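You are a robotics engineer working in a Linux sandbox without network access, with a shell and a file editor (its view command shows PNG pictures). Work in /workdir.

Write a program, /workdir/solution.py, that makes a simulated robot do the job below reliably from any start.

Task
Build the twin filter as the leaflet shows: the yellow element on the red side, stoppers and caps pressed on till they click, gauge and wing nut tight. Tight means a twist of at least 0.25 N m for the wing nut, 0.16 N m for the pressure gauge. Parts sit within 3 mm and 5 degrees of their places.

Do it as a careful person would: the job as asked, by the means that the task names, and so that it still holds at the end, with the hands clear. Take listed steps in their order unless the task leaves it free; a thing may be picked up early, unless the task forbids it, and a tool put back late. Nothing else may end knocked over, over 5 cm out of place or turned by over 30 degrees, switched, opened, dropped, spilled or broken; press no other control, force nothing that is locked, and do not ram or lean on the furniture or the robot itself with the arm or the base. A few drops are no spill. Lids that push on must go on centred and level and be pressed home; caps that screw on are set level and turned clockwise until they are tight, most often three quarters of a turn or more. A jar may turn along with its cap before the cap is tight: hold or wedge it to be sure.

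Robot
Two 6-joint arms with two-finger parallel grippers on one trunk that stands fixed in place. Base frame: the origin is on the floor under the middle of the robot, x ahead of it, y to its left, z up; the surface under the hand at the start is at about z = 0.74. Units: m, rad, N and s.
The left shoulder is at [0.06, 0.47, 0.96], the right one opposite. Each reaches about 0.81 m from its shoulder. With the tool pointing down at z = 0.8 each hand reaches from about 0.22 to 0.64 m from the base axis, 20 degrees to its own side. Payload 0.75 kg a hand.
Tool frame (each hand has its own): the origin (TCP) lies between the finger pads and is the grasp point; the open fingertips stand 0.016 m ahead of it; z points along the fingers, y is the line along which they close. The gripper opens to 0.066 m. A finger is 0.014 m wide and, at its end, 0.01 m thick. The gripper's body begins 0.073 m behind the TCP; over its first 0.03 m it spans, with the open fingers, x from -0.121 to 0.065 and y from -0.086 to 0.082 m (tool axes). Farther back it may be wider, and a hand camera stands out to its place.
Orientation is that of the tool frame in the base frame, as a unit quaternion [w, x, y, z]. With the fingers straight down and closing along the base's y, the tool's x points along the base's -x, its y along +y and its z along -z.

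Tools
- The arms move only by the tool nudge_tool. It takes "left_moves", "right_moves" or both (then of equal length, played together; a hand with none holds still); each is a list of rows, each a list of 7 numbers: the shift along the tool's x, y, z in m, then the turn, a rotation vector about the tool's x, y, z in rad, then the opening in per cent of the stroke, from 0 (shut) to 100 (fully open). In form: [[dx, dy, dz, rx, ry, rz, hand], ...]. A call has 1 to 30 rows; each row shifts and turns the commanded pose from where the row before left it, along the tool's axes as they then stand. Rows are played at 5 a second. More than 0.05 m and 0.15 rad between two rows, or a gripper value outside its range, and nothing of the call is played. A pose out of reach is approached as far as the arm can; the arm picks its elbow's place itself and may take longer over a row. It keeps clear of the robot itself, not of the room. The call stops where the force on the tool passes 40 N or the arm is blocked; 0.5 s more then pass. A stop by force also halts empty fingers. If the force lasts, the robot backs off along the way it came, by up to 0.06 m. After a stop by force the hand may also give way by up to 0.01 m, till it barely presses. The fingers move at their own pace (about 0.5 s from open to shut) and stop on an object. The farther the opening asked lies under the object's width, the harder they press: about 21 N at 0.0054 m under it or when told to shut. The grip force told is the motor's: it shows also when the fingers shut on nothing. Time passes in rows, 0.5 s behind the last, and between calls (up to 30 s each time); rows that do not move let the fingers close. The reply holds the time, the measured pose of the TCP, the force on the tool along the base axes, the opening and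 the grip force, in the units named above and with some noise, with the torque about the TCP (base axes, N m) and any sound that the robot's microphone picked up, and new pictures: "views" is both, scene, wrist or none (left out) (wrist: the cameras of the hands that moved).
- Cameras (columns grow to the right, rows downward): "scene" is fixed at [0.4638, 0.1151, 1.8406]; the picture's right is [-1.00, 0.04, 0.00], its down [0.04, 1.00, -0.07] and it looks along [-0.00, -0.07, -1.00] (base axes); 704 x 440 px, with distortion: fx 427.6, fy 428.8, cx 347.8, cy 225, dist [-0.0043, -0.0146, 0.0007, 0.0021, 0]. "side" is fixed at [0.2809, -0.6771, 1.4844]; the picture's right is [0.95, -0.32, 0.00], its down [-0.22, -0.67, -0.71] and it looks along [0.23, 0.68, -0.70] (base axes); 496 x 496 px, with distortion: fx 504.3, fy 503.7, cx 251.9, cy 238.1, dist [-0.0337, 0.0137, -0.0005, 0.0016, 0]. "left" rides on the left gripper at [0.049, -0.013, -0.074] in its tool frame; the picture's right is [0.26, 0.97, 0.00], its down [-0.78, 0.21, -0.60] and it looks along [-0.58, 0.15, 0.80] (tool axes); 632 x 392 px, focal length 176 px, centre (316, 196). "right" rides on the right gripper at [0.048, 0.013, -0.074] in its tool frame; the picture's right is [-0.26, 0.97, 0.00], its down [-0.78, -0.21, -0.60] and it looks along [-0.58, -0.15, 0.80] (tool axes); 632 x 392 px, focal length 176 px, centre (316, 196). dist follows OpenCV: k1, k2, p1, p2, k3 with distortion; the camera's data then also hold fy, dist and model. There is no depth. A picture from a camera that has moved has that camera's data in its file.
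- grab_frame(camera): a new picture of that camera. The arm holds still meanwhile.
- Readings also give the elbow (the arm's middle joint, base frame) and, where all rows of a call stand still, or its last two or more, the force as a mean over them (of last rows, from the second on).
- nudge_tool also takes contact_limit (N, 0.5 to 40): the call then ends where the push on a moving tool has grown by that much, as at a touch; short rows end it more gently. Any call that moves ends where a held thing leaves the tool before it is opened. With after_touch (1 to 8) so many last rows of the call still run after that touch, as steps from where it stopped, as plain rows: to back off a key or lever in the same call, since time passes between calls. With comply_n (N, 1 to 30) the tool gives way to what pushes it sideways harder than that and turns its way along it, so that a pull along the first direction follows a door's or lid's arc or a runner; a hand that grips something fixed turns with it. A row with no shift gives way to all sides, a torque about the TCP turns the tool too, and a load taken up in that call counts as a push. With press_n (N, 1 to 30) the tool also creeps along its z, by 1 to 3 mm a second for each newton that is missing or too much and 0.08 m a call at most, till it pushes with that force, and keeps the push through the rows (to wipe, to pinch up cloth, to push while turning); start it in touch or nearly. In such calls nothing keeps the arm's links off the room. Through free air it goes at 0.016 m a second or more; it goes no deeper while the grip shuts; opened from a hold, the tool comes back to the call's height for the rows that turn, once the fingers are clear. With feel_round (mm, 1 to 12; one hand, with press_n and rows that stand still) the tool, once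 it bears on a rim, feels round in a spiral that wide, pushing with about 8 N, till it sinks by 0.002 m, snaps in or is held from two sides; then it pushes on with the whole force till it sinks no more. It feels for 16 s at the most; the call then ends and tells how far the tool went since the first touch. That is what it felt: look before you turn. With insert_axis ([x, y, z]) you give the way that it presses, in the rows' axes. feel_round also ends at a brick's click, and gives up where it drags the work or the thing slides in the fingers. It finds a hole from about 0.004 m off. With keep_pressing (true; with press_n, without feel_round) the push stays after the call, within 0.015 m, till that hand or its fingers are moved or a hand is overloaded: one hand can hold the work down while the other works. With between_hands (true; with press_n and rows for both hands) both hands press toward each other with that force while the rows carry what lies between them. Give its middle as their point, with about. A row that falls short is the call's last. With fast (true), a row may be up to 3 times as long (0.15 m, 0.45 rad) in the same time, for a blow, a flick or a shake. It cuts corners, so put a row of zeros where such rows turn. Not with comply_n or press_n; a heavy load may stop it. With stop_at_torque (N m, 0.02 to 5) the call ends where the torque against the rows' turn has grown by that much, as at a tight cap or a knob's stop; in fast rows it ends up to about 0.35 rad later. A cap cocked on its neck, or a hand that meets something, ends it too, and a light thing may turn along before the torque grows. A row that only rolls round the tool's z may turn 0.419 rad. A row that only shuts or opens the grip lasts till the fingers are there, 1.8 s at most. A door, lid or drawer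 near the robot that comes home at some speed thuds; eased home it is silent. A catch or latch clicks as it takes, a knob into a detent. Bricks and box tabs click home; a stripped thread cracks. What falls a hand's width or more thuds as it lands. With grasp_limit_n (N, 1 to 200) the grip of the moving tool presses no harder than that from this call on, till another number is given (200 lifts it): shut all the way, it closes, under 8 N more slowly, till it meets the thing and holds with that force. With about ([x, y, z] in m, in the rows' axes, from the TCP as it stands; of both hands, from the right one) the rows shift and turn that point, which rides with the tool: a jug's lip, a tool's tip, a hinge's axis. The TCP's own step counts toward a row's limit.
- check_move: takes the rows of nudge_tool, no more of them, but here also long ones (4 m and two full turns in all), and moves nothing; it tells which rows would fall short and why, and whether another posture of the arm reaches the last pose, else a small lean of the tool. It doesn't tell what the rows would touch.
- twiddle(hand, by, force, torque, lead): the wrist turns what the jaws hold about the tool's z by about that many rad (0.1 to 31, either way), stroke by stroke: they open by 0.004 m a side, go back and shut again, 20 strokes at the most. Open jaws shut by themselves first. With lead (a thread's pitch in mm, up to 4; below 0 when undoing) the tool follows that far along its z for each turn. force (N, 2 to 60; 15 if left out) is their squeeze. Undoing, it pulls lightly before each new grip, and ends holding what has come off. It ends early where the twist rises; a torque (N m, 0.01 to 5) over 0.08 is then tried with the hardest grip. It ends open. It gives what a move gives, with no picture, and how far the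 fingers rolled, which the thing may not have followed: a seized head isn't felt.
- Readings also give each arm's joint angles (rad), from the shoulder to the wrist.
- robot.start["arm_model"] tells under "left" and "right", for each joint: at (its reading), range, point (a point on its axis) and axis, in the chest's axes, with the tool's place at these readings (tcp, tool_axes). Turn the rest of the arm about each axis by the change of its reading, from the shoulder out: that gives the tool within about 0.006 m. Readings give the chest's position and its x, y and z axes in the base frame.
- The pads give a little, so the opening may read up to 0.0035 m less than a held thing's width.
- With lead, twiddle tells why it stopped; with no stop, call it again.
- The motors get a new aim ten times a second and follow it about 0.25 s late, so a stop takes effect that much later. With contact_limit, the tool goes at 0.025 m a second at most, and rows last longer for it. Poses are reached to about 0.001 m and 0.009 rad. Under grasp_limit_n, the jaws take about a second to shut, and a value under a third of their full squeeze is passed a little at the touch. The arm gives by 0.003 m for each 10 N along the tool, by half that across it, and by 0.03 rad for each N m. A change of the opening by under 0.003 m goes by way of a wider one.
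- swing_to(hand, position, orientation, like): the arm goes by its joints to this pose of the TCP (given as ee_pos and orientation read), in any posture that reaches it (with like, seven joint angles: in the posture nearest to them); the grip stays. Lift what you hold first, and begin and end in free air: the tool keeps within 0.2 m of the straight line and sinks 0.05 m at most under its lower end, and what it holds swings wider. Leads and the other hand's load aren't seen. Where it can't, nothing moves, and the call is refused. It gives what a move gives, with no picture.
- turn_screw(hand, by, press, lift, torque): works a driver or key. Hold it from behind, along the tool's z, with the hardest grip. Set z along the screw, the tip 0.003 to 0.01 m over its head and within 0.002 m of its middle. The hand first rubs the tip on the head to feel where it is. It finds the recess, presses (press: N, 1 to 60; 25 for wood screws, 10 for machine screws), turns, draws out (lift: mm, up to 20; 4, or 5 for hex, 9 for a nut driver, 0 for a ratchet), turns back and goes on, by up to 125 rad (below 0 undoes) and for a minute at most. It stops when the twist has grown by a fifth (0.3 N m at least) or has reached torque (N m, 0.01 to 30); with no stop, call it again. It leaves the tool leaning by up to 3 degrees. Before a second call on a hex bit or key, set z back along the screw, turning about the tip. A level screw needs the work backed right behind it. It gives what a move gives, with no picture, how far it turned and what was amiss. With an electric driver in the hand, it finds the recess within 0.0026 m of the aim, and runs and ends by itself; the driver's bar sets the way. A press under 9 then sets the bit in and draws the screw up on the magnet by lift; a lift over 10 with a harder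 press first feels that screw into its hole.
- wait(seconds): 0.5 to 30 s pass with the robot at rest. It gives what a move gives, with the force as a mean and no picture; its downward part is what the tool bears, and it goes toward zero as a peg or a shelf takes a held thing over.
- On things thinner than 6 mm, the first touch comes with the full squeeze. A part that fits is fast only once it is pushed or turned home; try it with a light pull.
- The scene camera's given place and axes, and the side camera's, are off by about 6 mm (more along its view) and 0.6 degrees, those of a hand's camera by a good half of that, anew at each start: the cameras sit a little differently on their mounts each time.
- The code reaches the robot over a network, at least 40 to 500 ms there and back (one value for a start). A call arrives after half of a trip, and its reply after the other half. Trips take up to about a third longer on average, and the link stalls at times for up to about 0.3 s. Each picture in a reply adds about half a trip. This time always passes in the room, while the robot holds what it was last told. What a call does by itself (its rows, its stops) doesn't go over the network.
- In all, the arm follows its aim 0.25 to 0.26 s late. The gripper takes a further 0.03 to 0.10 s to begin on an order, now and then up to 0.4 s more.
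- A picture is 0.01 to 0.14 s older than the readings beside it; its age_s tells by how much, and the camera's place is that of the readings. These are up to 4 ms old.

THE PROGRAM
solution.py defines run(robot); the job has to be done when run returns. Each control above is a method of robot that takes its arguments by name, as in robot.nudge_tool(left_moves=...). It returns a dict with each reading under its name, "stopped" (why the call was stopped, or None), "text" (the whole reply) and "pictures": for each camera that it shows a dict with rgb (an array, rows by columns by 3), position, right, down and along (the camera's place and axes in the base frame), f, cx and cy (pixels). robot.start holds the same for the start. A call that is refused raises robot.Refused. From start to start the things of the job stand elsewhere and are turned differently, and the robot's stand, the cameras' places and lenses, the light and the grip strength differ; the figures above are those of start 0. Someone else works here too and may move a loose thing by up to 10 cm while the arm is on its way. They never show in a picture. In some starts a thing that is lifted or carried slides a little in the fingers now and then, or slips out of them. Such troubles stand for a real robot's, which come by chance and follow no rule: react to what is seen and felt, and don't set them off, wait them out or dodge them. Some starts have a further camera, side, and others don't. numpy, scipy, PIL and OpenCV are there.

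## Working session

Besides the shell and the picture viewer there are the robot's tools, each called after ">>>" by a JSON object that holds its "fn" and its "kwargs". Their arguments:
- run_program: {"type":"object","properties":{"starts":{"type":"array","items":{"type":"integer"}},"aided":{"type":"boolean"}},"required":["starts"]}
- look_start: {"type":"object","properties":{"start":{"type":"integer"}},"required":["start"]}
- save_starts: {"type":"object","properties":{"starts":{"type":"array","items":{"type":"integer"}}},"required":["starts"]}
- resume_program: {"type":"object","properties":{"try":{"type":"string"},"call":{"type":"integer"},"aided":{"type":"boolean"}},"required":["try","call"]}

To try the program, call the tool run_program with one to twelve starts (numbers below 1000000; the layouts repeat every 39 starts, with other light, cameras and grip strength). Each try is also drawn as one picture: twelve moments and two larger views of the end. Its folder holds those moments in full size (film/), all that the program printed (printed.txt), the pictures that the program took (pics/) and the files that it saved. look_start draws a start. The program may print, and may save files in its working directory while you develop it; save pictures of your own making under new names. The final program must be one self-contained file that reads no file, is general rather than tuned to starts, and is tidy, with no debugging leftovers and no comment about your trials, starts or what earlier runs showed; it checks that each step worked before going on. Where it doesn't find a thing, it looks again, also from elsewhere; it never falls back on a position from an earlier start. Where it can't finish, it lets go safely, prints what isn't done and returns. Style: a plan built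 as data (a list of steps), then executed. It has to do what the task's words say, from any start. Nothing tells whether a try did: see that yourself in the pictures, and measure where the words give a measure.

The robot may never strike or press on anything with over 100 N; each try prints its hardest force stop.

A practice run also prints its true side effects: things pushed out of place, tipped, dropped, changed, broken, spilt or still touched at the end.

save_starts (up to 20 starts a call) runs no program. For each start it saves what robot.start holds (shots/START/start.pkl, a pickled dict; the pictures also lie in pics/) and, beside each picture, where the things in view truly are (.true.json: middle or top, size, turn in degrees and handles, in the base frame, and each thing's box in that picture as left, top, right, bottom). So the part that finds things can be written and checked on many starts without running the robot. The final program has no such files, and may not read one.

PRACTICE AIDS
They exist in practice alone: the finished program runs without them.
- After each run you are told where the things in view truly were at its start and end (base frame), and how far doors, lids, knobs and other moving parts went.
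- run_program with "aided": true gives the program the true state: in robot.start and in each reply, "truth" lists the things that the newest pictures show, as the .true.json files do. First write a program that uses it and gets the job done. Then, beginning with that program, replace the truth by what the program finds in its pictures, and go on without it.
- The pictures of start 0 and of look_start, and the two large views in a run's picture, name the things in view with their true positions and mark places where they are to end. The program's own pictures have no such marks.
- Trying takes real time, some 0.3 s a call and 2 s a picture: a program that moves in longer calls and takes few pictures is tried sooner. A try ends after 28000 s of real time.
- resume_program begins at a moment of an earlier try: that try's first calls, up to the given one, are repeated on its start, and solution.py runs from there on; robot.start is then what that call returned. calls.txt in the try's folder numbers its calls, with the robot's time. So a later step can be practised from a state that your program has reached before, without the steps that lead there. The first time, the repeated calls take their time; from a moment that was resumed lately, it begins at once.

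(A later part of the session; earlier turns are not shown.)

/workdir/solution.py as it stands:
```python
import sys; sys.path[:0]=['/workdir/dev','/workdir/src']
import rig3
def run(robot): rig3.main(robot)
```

```bash
cd /workdir; cat dev/scr.py dev/lg.sh; cat tmp/plan.py
```

```text
"""condensed screwing log"""
import sys,re
run,key=sys.argv[1:3];on=False;cur='';out=[]
for l in open(f'/workdir/runs/{run}/log.txt'):
    if 'MOVE' in l or 'DONE' in l: on=key in l
    if key=='nut' and 'DONE lay the yoke' in l: on=True
    if not on or l[0]!="[": continue
    n=l.split()[0][1:]
    if ' next ' in l: out.append(cur);cur=n+' '+' '.join(l.split()[3:]).replace('run','r').replace('lean','l').replace('turned','T')
    elif m:=re.search(r'turn (\d+) tq (\S+)',l): cur+=' %d'%round(float(m[2])*100)
    elif m:=re.search(r' part (\S+) \[(.*)\] h (\S+)',l): cur+=f' |s{m[1]} yaw{m[2].split()[-1]} h{m[3]}'
    elif m:=re.search(r' base (\S+) \d+ \[(.*)\]',l):
        v=m[2].split()
        if 'T' in cur: cur+=f' b({v[0]},{v[1]},{v[5]})'
    elif m:=re.search(r'gripped (\S+)',l): cur+=f' g{m[1]}:'
    elif 'TROUBLE' in l or 'TEXT' in l: cur+=' !!'+l.split(' ',3)[3][:60].strip()
out.append(cur);print('\n'.join(out[slice(*map(int,sys.argv[3:5]))] if sys.argv[3:] else out))
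lg () 
{ 
    awk -v a=$2 -v b=$3 '{n=substr($1,2)+0} n>=a&&n<=b' runs/$1/log.txt | sed 's/^\[\([0-9]*\) [0-9]*s\] */\1 /; s/  */ /g; s/F \[[^]]*\] //' | cut -c1-110
}
import sys,json; sys.path[:0]=['/workdir/dev','/workdir/src']
from data import *
from l_job import *
def layout(n):
    s=pickle.load(open(f'shots/{n}/start.pkl','rb'));T=json.load(open(f'shots/{n}/pics/000_scene.true.json'))['things']
    for c in('left','right','side'):
        try: U=json.load(open(f'shots/{n}/pics/000_{c}.true.json'))['things']
        except FileNotFoundError: continue
        T+=[u for u in U if not any(t['name']==u['name'] and t['centre']==u['centre'] for t in T)]
    cell=Cell(R0(s));cell.base=truth_pose(T[0])
    f=f'tmp/fix{n}.pkl'
    if not os.path.exists(f):
        pic=Picture(s['pictures']['scene']);seen=locate([pic],BASE,cell.base,spread(12,1),tries=3000).pose
        pickle.dump([upright(cell.base@inverse(seen)@scan(pic,sh,a,(-120*DEG,-60*DEG),4).pose) for sh,a in((LEAFLET,(.54,.88,-.3,.3)),(BOARDS[0],(.24,.56,.08,.48)),(BOARDS[1],(.24,.56,-.48,-.08)))],open(f,'wb'))
    cell.fixtures=list(zip((LEAFLET,*BOARDS),pickle.load(open(f,'rb'))))
    for a in cell.arms: a.read=cell.parked(a)
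    for t in T[1:]:
        k=K[t['name']];P=frame(np.array(t['centre'])-UP*k.height*MM/2,rot_z(t['yaw']*DEG));P[2,3]=max(P[2,3],TABLE)
        if t['tilt']>40: P=shifted(resting(k,t['tilt']*DEG,t['yaw']*DEG),(*t['centre'][:2],TABLE+(.009 if t['foot_top_z'][0]>.745 else 0)))
        cell.parts.append(as_part(k,[],Fit(P,spread(1,1),1,1)))
    cell.table=SPOTS[...,0]>pickle.load(open('tmp/edge.pkl','rb'))[n]
    return cell
def sim(n,upto=99):
    cell=layout(n);pl=Planner(cell);out=[];t0=time.process_time()
    for i,st in enumerate(PLAN[:upto]):
        if not any(p.kind.name==st.kind.name for p in cell.loose()): out.append('-');continue
        for k in range(6):
            m=pl.next_move(st)
            if not np.isfinite(m.cost): out.append(f'FAIL({st.kind.name})');break
            if m.part.kind is EDGEWISE_YOKE: out.append('topple%.0f'%m.cost);m.part.kind=YOKE;continue
            if m.place is None:
                m.part.step,m.part.on_base=st,st.seat;cell.move_base(cell.base);out.append(m.arm.side[0]+'%.0f'%m.cost);break
            out.append('[%s%s %s %.0f]'%('' if m.part.kind is st.kind else 'BLOCK ',m.part.kind.name.split()[-1],m.arm.side[0],m.cost));m.part.pose=m.place
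    print(n,'%.0fs'%(time.process_time()-t0),*out,flush=True)
    return cell,pl
if __name__=='__main__':
  for n in map(int,sys.argv[1:]): sim(n)
```

```bash
cd /workdir; cat dev/pics.py; cat dev/names.py; python dev/scr.py 012_start11 nut | cut -c1-220 | tail -60
```

```text
"""python dev/pics.py run n1 n2 ... : wrist/scene pictures nearest to these calls, with the known parts drawn in"""
from rig3 import *
def draw(im,pic,shape,pose,col,k):
    for u in visible_edges(pic,shape,pose)[1]: cv2.circle(im,tuple(np.round((u+.5)*k-.5).astype(int)),1,col,-1)
def tile(run,n,k=1.5,over=True,crop=None):
    for e in entries(run):
        if e['n']>=n and e['reply'].get('pictures') and e['n']>0: break
    job,_=offline(run,e['n']);cell=job.cell;pic=picture_of(cell,e);im=cv2.resize(pic.rgb[:,:,::-1],None,fx=k,fy=k,interpolation=cv2.INTER_CUBIC)
    if over:
        for p in cell.parts:
            held=[a for a in cell.arms if a.part is p];P=held[0].pose@held[0].held if held else p.pose
            draw(im,cell.views([pic],p.kind.shape,P)[0],p.kind.shape,P,(0,0,255) if held else (255,0,255),k)
    if crop: x,y,w,h=[int(v*k) for v in crop];im=im[y:y+h,x:x+w].copy()
    cv2.putText(im,f"{run} {e['n']}",(5,18),0,.6,(0,255,255),2);return im
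def sheet(tiles,cols=2):
    H,W=max(t.shape[0] for t in tiles),max(t.shape[1] for t in tiles);tiles=[np.pad(t,((0,H-t.shape[0]),(0,W-t.shape[1]),(0,0))) for t in tiles]
    while len(tiles)%cols: tiles.append(tiles[0]*0)
    cv2.imwrite('/workdir/tmp/c.png',np.vstack([np.hstack(tiles[i:i+cols]) for i in range(0,len(tiles),cols)]))
if __name__=='__main__':
    T=[];run=None;over=True;k=1.25;crop=None
    for a in sys.argv[1:]:
        if a=='plain': over=False
        elif a=='zoom': k,crop=2.6,(200,100,240,200)
        elif 'start' in a: run=a
        else: T.append(tile(run,int(a),k,over,crop))
    sheet(T,3 if crop else 2);print('ok')
"""undefined globals and unknown attribute names"""
import sys,dis,builtins,types,glob,re,ast
sys.path[:0]=['/workdir/dev','/workdir/src']
import rig3,importlib
defined=set();used={}
for f in sorted(glob.glob('/workdir/src/*.py')):
    m=importlib.import_module(f.split('/')[-1][:-3]);src=open(f).read()
    def walk(c):
        for i in dis.get_instructions(c):
            if i.opname=='LOAD_GLOBAL' and not hasattr(m,i.argval) and not hasattr(builtins,i.argval): print('undefined',f,i.argval,i.positions.lineno)
        for k in c.co_consts:
            if isinstance(k,types.CodeType): walk(k)
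    walk(compile(src,f,'exec'))
    for n in ast.walk(ast.parse('\n'.join(l for l in src.split('\n') if not l.endswith('#dev')))):
        if isinstance(n,(ast.FunctionDef,ast.ClassDef)): defined.add(n.name)
        if isinstance(n,ast.Attribute): (defined.add(n.attr) if isinstance(n.ctx,ast.Store) else used.setdefault(n.attr,f))
        if isinstance(n,ast.Name): (defined.add(n.id) if isinstance(n.ctx,ast.Store) and n.id.isupper() else used.setdefault(n.id,f))
print('unused',[d for d in defined if d not in used and not d.startswith('__')])
 !!no wing nut is in sight g17.0: 9 0 8 10 7 7 3 6 5 13 12 13 9 10 16
905 right 48 r 90 l 20 T 0 b(0.2,-1.1,0.1) |s0.76 yaw20.9 h7.6 g46.9: 5 6 5 10 7 10 14 -2 13
923 right 18 r 105 l 10 T 90 b(0.5,0.2,0.) |s0.71 yaw-0.7 h7.4 g17.0: 2 5 5 10 8 9 10 8 10 8 13
945 right 48 r 90 l 20 T 200 b(0.,-0.2,-0.1) |s0.74 yaw1.6 h6.6 g46.9: 7 8 11 9 12 13 11 14 12
963 right 18 r 90 l 10 T 290 b(0.6,-0.8,0.1) |s0.74 yaw-0.7 h6.3 g17.0: 7 5 9 7 9 9 7 7 12
984 right 48 r 90 l 20 T 380 b(-0.1,0.8,-0.) |s0.73 yaw2.9 h6.4 g47.0: 3 3 3 6 8 11 14 12 14
1002 right 18 r 90 l 10 T 470 b(-0.9,-0.1,0.1) |s0.75 yaw-0.4 h5.7 g17.1: 8 4 5 9 9 6 10 11 12
1021 right 48 r 90 l 10 T 560 b(0.4,0.1,-0.1) |s0.72 yaw3.1 h5.8 g47.1: 9 8 9 9 11 8 14 7 12
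1040 right 18 r 90 l 10 T 650 b(0.2,-0.2,-0.1) |s0.73 yaw-0.3 h5.1 g17.0: 10 6 10 9 5 9 9 8 11
1059 right 48 r 90 l 10 T 740 b(-0.1,0.5,0.) |s0.72 yaw22.1 h5.4 g46.6: 6 5 7 2 9 9 8 11 10
1077 right 18 r 120 l 20 T 830 b(-0.3,-0.2,0.1) |s0.71 yaw-0.5 h4.7 g17.3: 9 3 7 6 7 3 12 12 9 15 15 18
1100 right 48 r 90 l 20 T 950 b(0.7,-0.4,-0.2) |s0.72 yaw23.2 h4.5 g46.9: 4 6 6 10 7 10 13 16 18
1119 right 18 r 105 l 10 T 1040 b(-0.6,-0.2,0.1) |s0.71 yaw-1. h4.1 g17.1: 5 6 6 2 3 11 8 10 10 7 10
1141 right 48 r 90 l 20 T 1150 b(-0.3,0.5,-0.1) |s0.73 yaw22.5 h4.0 g47.2: 7 3 8 5 4 12 12 15 17
1161 right 18 r 120 l 30 T 1240 b(-0.3,-0.4,-0.) |s0.71 yaw-0.8 h3.3 g17.0: 11 0 5 8 9 13 14 17 12 10 22 16
1182 right 48 r 75 l 10 T 1360 b(0.5,-0.,0.1) |s0.72 yaw21.3 h3.3 g47.2: 2 10 10 8 8 7 10 16
1200 right 18 r 120 l 20 T 1440 b(0.5,-0.1,-0.2) |s0.68 yaw-0.4 h2.9 g16.9: 7 6 6 5 8 11 14 10 12 14 16 2
1222 right 48 r 75 l 10 T 1560 b(0.,0.1,-0.) |s0.73 yaw19.6 h2.7 g47.0: 7 6 8 6 10 7 8 11
1239 right 18 r 120 l 30 T 1640 b(-0.1,0.1,0.) |s0.74 yaw0.1 h2.4 g17.1: 8 4 -3 5 6 12 13 12 7 16 17 16
1260 right 48 r 75 l 10 T 1760 b(-0.1,-0.1,0.2) |s0.73 yaw21.4 h1.7 g46.9: 7 6 10 4 9 10 13 9
1277 right 18 r 120 l 20 T 1840 b(-0.1,-0.1,-0.1) |s0.69 yaw-1. h1.1 g17.0: 6 6 -3 6 5 9 15 12 13 13 10 12
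1300 right 48 r 90 l 30 T 1960 b(0.2,0.7,-0.1) |s0.71 yaw23. h1.0 g47.0: 4 5 1 10 15 14 10 14 17
1318 right 18 r 105 l 10 T 2050 b(0.5,-0.9,0.) |s0.70 yaw-0.7 h1.1 g16.7: 6 6 6 8 5 2 7 11 10 10 12
1338 right 48 r 90 l 20 T 2160 b(-0.6,-0.2,-0.1) |s0.72 yaw22.7 h0.7 g47.0: 5 6 2 11 17 20 28 32 44
1356 right 18 r 105 l 10 T 2250 b(0.5,0.4,0.1) |s0.70 yaw0.4 h0.1 g17.0: 7 4 27 41 55 48 65 66
```

```bash
cd /workdir; for s in 10 13; do echo == $s; python dev/scr.py 012_start$s nut | cut -c1-200 | grep -n "" | sed -n '17,30p'; done; for s in 1 10 11 13; do echo == gauge $s; python dev/scr.py 012_start$s gauge | cut -c1-200; done
```

```text
== 10
17:1146 left 48 r 135 l 20 T 0 b(-0.3,0.2,-0.2) |s0.44 yaw4. h0.5 g0.2: !!the jaws did not close on the wing nut
18:1176 left 48 r 135 l 20 T 0 b(0.,-0.9,-0.1) |s0.44 yaw-0.7 h1.2 g0.1: !!the jaws did not close on the wing nut
19:1206 left 48 r 135 l 30 T 0 b(-0.1,0.,0.1) |s0.36 yaw3.5 h-0.0 g15.3: !!the jaws did not close on the wing nut
20:1234 left 48 r 135 l 30 T 0 b(-0.2,-0.6,-0.1) |s0.41 yaw-17.1 h0.0 g0.0: !!the jaws did not close on the wing nut
21:1263 left 48 r 135 l 40 T 0 b(0.2,0.6,-0.2) |s0.41 yaw-9.7 h-0.2 g0.2: !!the jaws did not close on the wing nut
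22:1292 left 48 r 135 l 40 T 0 b(-0.3,-0.9,-0.4) |s0.36 yaw-6. h0.2 g0.0: !!the jaws did not close on the wing nut
23:1321 left 48 r 135 l 40 T 0 b(0.4,-0.,-0.5) |s0.34 yaw-7.3 h-0.7 g0.0: !!the jaws did not close on the wing nut
24:1350 left 48 r 120 l 30 T 0 b(-0.1,-0.7,-0.) |s0.40 yaw-11. h0.5 g0.0: !!the jaws did not close on the wing nut
== 13
17:1394 right 48 r 180 l 0 T 0 b(-0.3,-0.,0.1) |s0.40 yaw-2.6 h0.0 g16.0: !!the jaws did not close on the wing nut
18:1422 right 48 r 180 l 0 T 0 b(-0.7,0.1,0.1) |s0.44 yaw-10. h1.0 g0.0: !!the jaws did not close on the wing nut
19:1450 right 48 r 180 l 0 T 0 b(-0.5,0.3,0.) |s0.42 yaw7.3 h0.8 g0.0: !!the jaws did not close on the wing nut
20:1478 right 48 r 180 l 0 T 0 b(-0.1,0.6,-0.) |s0.37 yaw-6.2 h1.2 g6.6: !!the jaws did not close on the wing nut
21:1507 right 48 r 180 l 0 T 0 b(0.,0.3,0.) |s0.38 yaw2.1 h1.2 g0.0: !!the jaws did not close on the wing nut
22:1536 right 48 r 135 l 10 T 0 b(-0.5,-0.5,0.1) |s0.40 yaw-5.7 h0.9 !!['stopped in row 3 (right hand): the held thing left the too !!the right arm was stopped: stopped in row 3 (right hand): th
23:1562 right 48 r 135 l 20 T 0 b(-1.,0.8,0.1) |s0.37 yaw-6. h0.4 g0.1: !!the jaws did not close on the wing nut
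24:1592 right 48 r 120 l 20 T 0 b(-1.4,0.1,0.1) |s0.33 yaw5.2 h0.0 g15.9: !!the jaws did not close on the wing nut
== gauge 1
 g38.4: 14 14 16 21 17 14 16 18 20 22 16 15
102 left 40 r 135 l 20 T 0 b(-3.,0.6,-1.3) |s0.74 yaw-0. h2.4 g38.5: 11 15 17 12 1 18 11 7 7 2 0 10 7 14
125 left 40 r 105 l 20 T 140 b(-0.7,0.6,-0.3) |s0.88 yaw0. h2.6 g38.0: 11 14 9 10 11 13 16 3 8 4 2
145 left 40 r 135 l 20 T 250 b(-0.7,0.2,-0.1) |s0.78 yaw0. h2.4 g38.5: 13 11 15 8 8 14 8 8 7 11 1 5 9 11
170 left 40 r 120 l 40 T 390 b(0.2,2.2,-0.) |s0.73 yaw-0. h2.2 g38.3: 9 17 16 16 20 17 20 21 21 50 51
191 left 40 r 135 l 20 T 493 b(-5.3,-1.1,-0.2) |s0.78 yaw-0. h1.2 g38.4: 12 15 19 14 6 8 8 9 5 2 1 3 11 9
214 left 40 r 120 l 40 T 633 b(0.3,0.2,0.1) |s0.74 yaw0. h1.2 g38.4: 16 12 15 15 23 17 20 21 14 53 45
== gauge 10
 g38.5: 10 9 13 7 11 13 4 6 5 6 0
89 left 40 r 150 l 20 T 0 b(0.6,0.9,-0.) |s0.79 yaw0. h3.6 g38.0: 14 11 16 10 15 12 11 10 9 4 5 3 5 7 8
115 left 40 r 150 l 20 T 150 b(-1.,1.,-0.5) |s0.80 yaw0. h2.8 g38.5: 7 12 8 13 12 11 12 19 6 9 0 2 1 10 5
140 left 40 r 150 l 20 T 300 b(-0.8,1.3,-0.7) |s0.80 yaw0. h2.0 g38.6: 11 12 13 12 13 37 90 102
== gauge 11
 g38.4: 13 15 15 14 17 20 11 12 7 17 11
94 right 40 r 150 l 20 T 0 b(0.3,0.4,-0.1) |s0.78 yaw0. h3.4 g38.1: 2 2 3 2 6 9 12 12 9 15 19 18 12 14 3
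118 right 40 r 150 l 20 T 150 b(1.3,0.7,0.4) |s0.79 yaw-0. h2.7 g38.6: -1 5 8 7 11 4 12 10 17 15 16 16 12 12 20
142 right 40 r 150 l 20 T 300 b(2.4,1.1,0.2) |s0.80 yaw-0. h2.2 g38.3: 1 5 8 6 5 16 52 27 16 17 15 18 14 14 14 56
168 right 40 r 105 l 20 T 453 b(2.1,0.5,-0.1) |s0.85 yaw-0. h1.6 g38.8: 6 -2 9 14 15 16 11 14 15 11 7
190 right 40 r 105 l 20 T 563 b(-0.7,0.2,-0.) |s0.80 yaw-0. h1.3 g38.5: 9 17 15 17 19 14 16 17 13 11 10
210 right 40 r 120 l 20 T 673 b(0.6,0.8,0.2) |s0.85 yaw-0. h0.8 g38.4: 8 7 10 8 18 16 16 16 12 13 13 13
232 right 40 r 105 l 20 T 793 b(-0.7,-0.8,-0.1) |s0.85 yaw-0. h0.3 g38.6: 17 4 14 7 10 18 19 15 17 11 17
252 right 40 r 105 l 20 T 903 b(-0.4,0.,0.1) |s0.85 yaw-0. h0.0 g38.9: 6 5 7 13 31 37 46 43 66 37 54 59
== gauge 13
 g38.2: 6 9 11 11 20 15 10 12 11 5 7 6 9 65
94 right 40 r 150 l 20 T 0 b(3.3,-1.4,-0.2) |s0.78 yaw0. h2.5 g38.3: 1 5 3 8 9 4 10 15 15 14 16 15 8 9 10
118 right 40 r 120 l 20 T 150 b(-0.4,0.1,0.1) |s0.78 yaw-0. h2.7 g38.3: 9 6 11 11 17 20 14 15 12 8 12 9
141 right 40 r 150 l 20 T 270 b(-0.2,0.5,-0.2) |s0.79 yaw0. h1.8 g38.3: 0 2 1 10 7 -6 12 17 19 16 15 13 14 12 10
165 right 40 r 120 l 20 T 420 b(0.2,-0.1,0.2) |s0.76 yaw-0. h1.8 g38.6: 9 10 8 8 14 18 10 13 11 8 9 11
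188 right 40 r 120 l 20 T 540 b(-0.8,-0.1,0.) |s0.82 yaw-0. h1.4 g38.0: 5 10 10 12 19 12 18 5 11 15 17 12
209 right 40 r 120 l 20 T 660 b(0.8,0.2,-0.1) |s0.80 yaw0. h1.0 g38.3: 8 8 11 10 14 11 12 11 11 12 8 6
231 right 40 r 120 l 20 T 780 b(-0.3,-0.3,-0.1) |s0.77 yaw0. h0.5 g38.5: 9 12 7 14 4 17 15 15 17 8 10 6
252 right 40 r 120 l 20 T 900 b(0.2,0.4,0.3) |s0.80 yaw0. h0.1 g38.2: 8 23 30 41 82 80
```

```bash
cd /workdir; for s in 10 13; do echo == $s; python dev/scr.py 012_start$s nut | cut -c1-250 | grep -n "" | sed -n '10,16p'; done; tail -5 runs/012_start11/printed.txt | cut -c1-600; ls runs/012_start11; grep -n "" runs/012_start11/calls.txt | tail -5 | cut -c1-300
```

```text
== 10
10:932 left 48 r 180 l 0 T 1440 b(0.2,0.7,0.) |s0.76 yaw0.1 h2.9 g46.9: 5 9 8 5 3 4 7 4 7 6 8 10 7 4 8 10 6 7
11:962 left 48 r 180 l 0 T 1620 b(-0.8,0.4,0.) |s0.76 yaw0.2 h2.0 g47.2: 5 5 4 6 6 7 6 7 6 8 5 6 5 3 6 2 4 5
12:991 left 48 r 180 l 0 T 1800 b(1.1,0.2,0.1) |s0.76 yaw0.6 h1.7 g47.0: 7 9 5 9 8 5 5 4 5 4 5 11 10 4 7 9 8 11
13:1020 left 48 r 180 l 0 T 1980 b(-1.,0.5,-0.) |s0.76 yaw0.3 h1.1 g46.6: 16 19 22 31 37 45 53 !!['stopped in row 5 (left hand): the held thing left the tool !!the left arm was stopped: stopped in row 5 (left hand): the
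14:1060 left 48 r 180 l 0 T 0 b(-0.3,0.2,-0.1) |s0.40 yaw-12.2 h1.0 g0.3: !!the jaws did not close on the wing nut
15:1088 left 48 r 180 l 0 T 0 b(0.1,-0.3,-0.2) |s0.38 yaw-11.8 h1.1 g0.0: !!the jaws did not close on the wing nut
16:1116 left 48 r 150 l 20 T 0 b(-0.3,0.6,-0.1) |s0.45 yaw-3.9 h0.0 g0.0: !!the jaws did not close on the wing nut
== 13
10:1180 right 48 r 180 l 0 T 900 b(0.3,-0.6,-0.) |s0.77 yaw0.4 h3.2 g46.9: -1 8 3 6 5 6 6 5 4 5 3 6 8 6 8 8 7 3
11:1209 right 48 r 180 l 0 T 1080 b(-0.1,1.,0.1) |s0.74 yaw0.1 h2.6 g46.9: 4 5 4 5 8 6 4 4 7 9 5 7 7 6 8 10 10 9
12:1237 right 48 r 180 l 0 T 1260 b(-0.,-1.,-0.1) |s0.74 yaw0.4 h2.0 g46.9: 8 3 9 4 6 5 7 5 5 5 8 2 6 0 5 5 6 5
13:1265 right 48 r 180 l 0 T 1440 b(-0.7,-0.1,-0.) |s0.74 yaw0.4 h1.1 g46.8: 6 6 3 9 7 5 7 6 2 5 4 8 5 6 4 10 9 9
14:1294 right 48 r 180 l 0 T 1620 b(-0.7,-0.9,-0.3) |s0.74 yaw-0.1 h0.6 g46.9: 10 21 25 27 39 44 57 33 !!['stopped in row 5 (right hand): the held thing left the too !!the right arm was stopped: stopped in row 5 (right hand): th
15:1333 right 48 r 180 l 0 T 0 b(-0.6,-0.1,0.1) |s0.40 yaw1.1 h1.0 g5.5: !!the jaws did not close on the wing nut
16:1362 right 48 r 180 l 0 T 0 b(-0.2,-0.4,0.1) |s0.39 yaw6.9 h0.5 g0.4: !!the jaws did not close on the wing nut
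Trying again: no wing nut is in sight.
The twin filter is built.
calls.txt
film
film.png
log.pkl
log.txt
pics
printed.txt
solution.py
state.pkl
1374:1374 2444.0 s nudge_tool
1375:1375 2445.6 s nudge_tool
1376:1376 2447.7 s nudge_tool
1377:1377 2454.4 s nudge_tool
1378:1378 2456.8 s nudge_tool
```

View /workdir/start0/pics/000_scene.png

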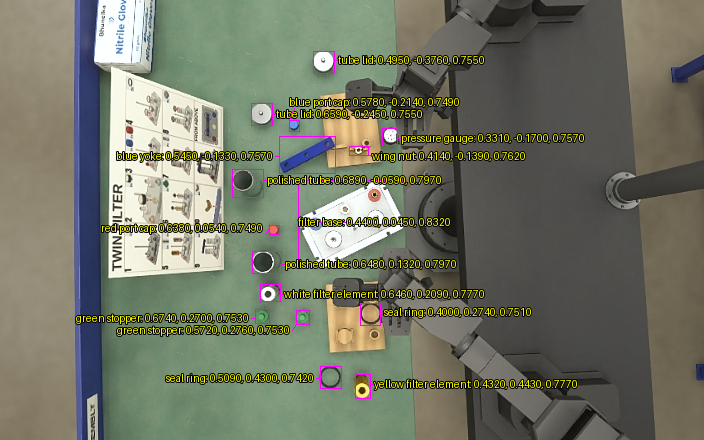

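```bash
cd /workdir; for r in runs/01[012]*; do echo $r $(( $(stat -c %Y $r/log.txt) - $(stat -c %Y $r/solution.py) ))s birth $(stat -c %w $r/log.pkl | cut -c12-19) end $(stat -c %y $r/log.pkl | cut -c12-19) calls $(tail -1 $r/calls.txt) pics $(ls $r/pics/*.png 2>/dev/null| wc -l); done; nproc; free -m; ps aux --sort=-%cpu | head -5 | cut -c1-200
```

```text
runs/010_start25 196s birth 08:18:41 end 08:21:52 calls 56 166.2 s nudge_tool pics 25
runs/010_start26 402s birth 08:19:16 end 08:25:54 calls 154 327.5 s nudge_tool pics 30
runs/010_start31 457s birth 08:18:39 end 08:26:13 calls 167 354.1 s nudge_tool pics 30
runs/010_start33 689s birth 08:18:41 end 08:30:07 calls 261 509.8 s nudge_tool pics 65
runs/010_start65 1274s birth 08:18:37 end 08:39:50 calls 459 913.6 s nudge_tool pics 108
runs/011_start0 722s birth 08:57:38 end 09:09:42 calls 331 601.3 s nudge_tool pics 52
runs/011_start1 733s birth 08:58:12 end 09:10:26 calls 309 656.4 s nudge_tool pics 47
runs/011_start2 714s birth 08:58:13 end 09:10:10 calls 313 636.2 s nudge_tool pics 49
runs/011_start3 735s birth 08:58:16 end 09:10:28 calls 326 645.1 s nudge_tool pics 50
runs/011_start4 911s birth 08:57:40 end 09:12:52 calls 416 794.3 s nudge_tool pics 62
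runs/011_start5 785s birth 08:57:38 end 09:10:44 calls 338 691.7 s nudge_tool pics 53
runs/011_start6 354s birth 08:57:40 end 09:03:46 calls 136 315.5 s grab_frame pics 42
runs/011_start7 701s birth 08:58:15 end 09:09:56 calls 276 634.5 s nudge_tool pics 44
runs/012_start1 1411s birth 09:59:02 end 10:22:29 calls 547 1352.0 s grab_frame pics 160
runs/012_start10 3918s birth 09:59:04 end 11:04:19 calls 1362 2811.7 s nudge_tool pics 280
runs/012_start11 3711s birth 09:59:04 end 11:00:52 calls 1378 2456.8 s nudge_tool pics 231
runs/012_start13 4181s birth 09:59:03 end 11:08:42 calls 1601 3133.5 s nudge_tool pics 337
2
               total        used        free      shared  buff/cache   available
Mem:            3991         369        3150          13         701        3621
Swap:              0           0           0
USER       PID %CPU %MEM    VSZ   RSS TTY      STAT START   TIME COMMAND
agent     5528  4.9  0.0   5768  3040 ?        S    11:15   0:00 bash /dev/fd/3
root         1  0.5  0.3  68368 13864 ?        S<Ll 06:19   1:36 /process_api --firecracker-init --addr 0.0.0.0:2024 --max-ws-buffer-size 32768 --block-local-connections --log-vsock-port 5002 --contro
root      4412  0.4  0.0      0     0 ?        I    09:40   0:26 [kdamond.0]
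```

```bash
cd /workdir; grep -E "MOVE|DONE|TROUBLE|STOCK|END" runs/012_start11/log.txt | cut -c1-130
```

```text
[59 186s] STOCK missing ['wing nut']
[59 186s] MOVE screw in the pressure gauge | right pressure gauge cost 3.1  cpu 41
[274 572s] DONE screw in the pressure gauge true [0.6 0.9 0.2] tilt 0 ([0.38, -0.008], -86.0)
[277 582s] MOVE press the red cap on the red port | right red port cap cost 2.9  cpu 49
[313 638s] DONE press the red cap on the red port true [ 0.5 -0.   0.5] tilt 0 ([0.379, -0.009], -85.0)
[316 648s] MOVE press the blue cap on the blue port | left blue port cap cost 1.6  cpu 52
[352 708s] DONE press the blue cap on the blue port true [ 0.1 -0.3  0.5] tilt 0 ([0.379, -0.009], -85.0)
[355 718s] MOVE lay a seal ring on the red side | left seal ring cost 1.2  cpu 55
[421 813s] DONE lay a seal ring on the red side true [ 0.6  0.3 -0.3] tilt 0 ([0.378, -0.008], -84.0)
[424 820s] MOVE lay a seal ring on the blue side | left seal ring cost 5.8 ('to', array([520.,  12.])) cpu 63
[449 865s] DONE lay a seal ring on the blue side true [-115.4    0.3   -0.3] tilt 0 ([0.378, -0.008], -84.0)
[451 871s] MOVE lay a seal ring on the blue side | right seal ring cost 2.3  cpu 65
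[497 942s] DONE lay a seal ring on the blue side true [ 0.2  0.2 -0.3] tilt 0 ([0.378, -0.008], -84.0)
[500 950s] MOVE set the yellow element on the red side | left yellow filter element cost 0.8  cpu 69
[541 1011s] DONE set the yellow element on the red side true [0.6 0.3 0.5] tilt 0 ([0.378, -0.008], -84.0)
[543 1017s] MOVE set the white element on the blue side | left white filter element cost 2.1  cpu 73
[574 1074s] DONE set the white element on the blue side true [0.2 0.2 0.5] tilt 0 ([0.378, -0.008], -84.0)
[577 1085s] MOVE press a stopper into the yellow element | left green stopper cost 0.6  cpu 77
[605 1130s] DONE press a stopper into the yellow element true [0.7 1.3 0.5] tilt 0 ([0.378, -0.008], -84.0)
[607 1135s] MOVE press a stopper into the white element | left green stopper cost 1.2  cpu 81
[631 1176s] DONE press a stopper into the white element true [0.2 0.2 0.5] tilt 0 ([0.378, -0.008], -84.0)
[634 1185s] MOVE set a tube on the red side | left polished tube cost 1.5  cpu 85
[676 1251s] DONE set a tube on the red side true [ 0.7  1.3 -0.3] tilt 0 ([0.378, -0.008], -84.0)
[678 1257s] MOVE set a tube on the blue side | right polished tube cost 3.2  cpu 89
[730 1334s] DONE set a tube on the blue side true [ 0.2  0.2 -0.3] tilt 0 ([0.378, -0.008], -84.0)
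[733 1344s] MOVE put a lid on the red side | right tube lid cost 1.2  cpu 95
[760 1388s] DONE put a lid on the red side true [-0.3  1.4  0.2] tilt 0 ([0.378, -0.008], -84.0)
[763 1398s] MOVE put a lid on the blue side | right tube lid cost 1.2  cpu 97
[796 1452s] DONE put a lid on the blue side true [-0.8  0.3  0.2] tilt 0 ([0.378, -0.008], -84.0)
[798 1458s] MOVE lay the yoke over the rod and the lids | right blue yoke cost 1.2  cpu 102
[846 1530s] DONE lay the yoke over the rod and the lids true [-0.   1.3  0.2] tilt 0 ([0.378, -0.008], -84.0)
[848 1536s] TROUBLE no wing nut is in sight
[867 1592s] STOCK missing []
[867 1592s] MOVE screw on the wing nut | right wing nut cost 2.5  cpu 119
[1376 2448s] DONE screw on the wing nut true [ 0.9  0.2 -0.3] tilt 0 ([0.378, -0.008], -84.0)
[1378 2457s] END cpu 141
```

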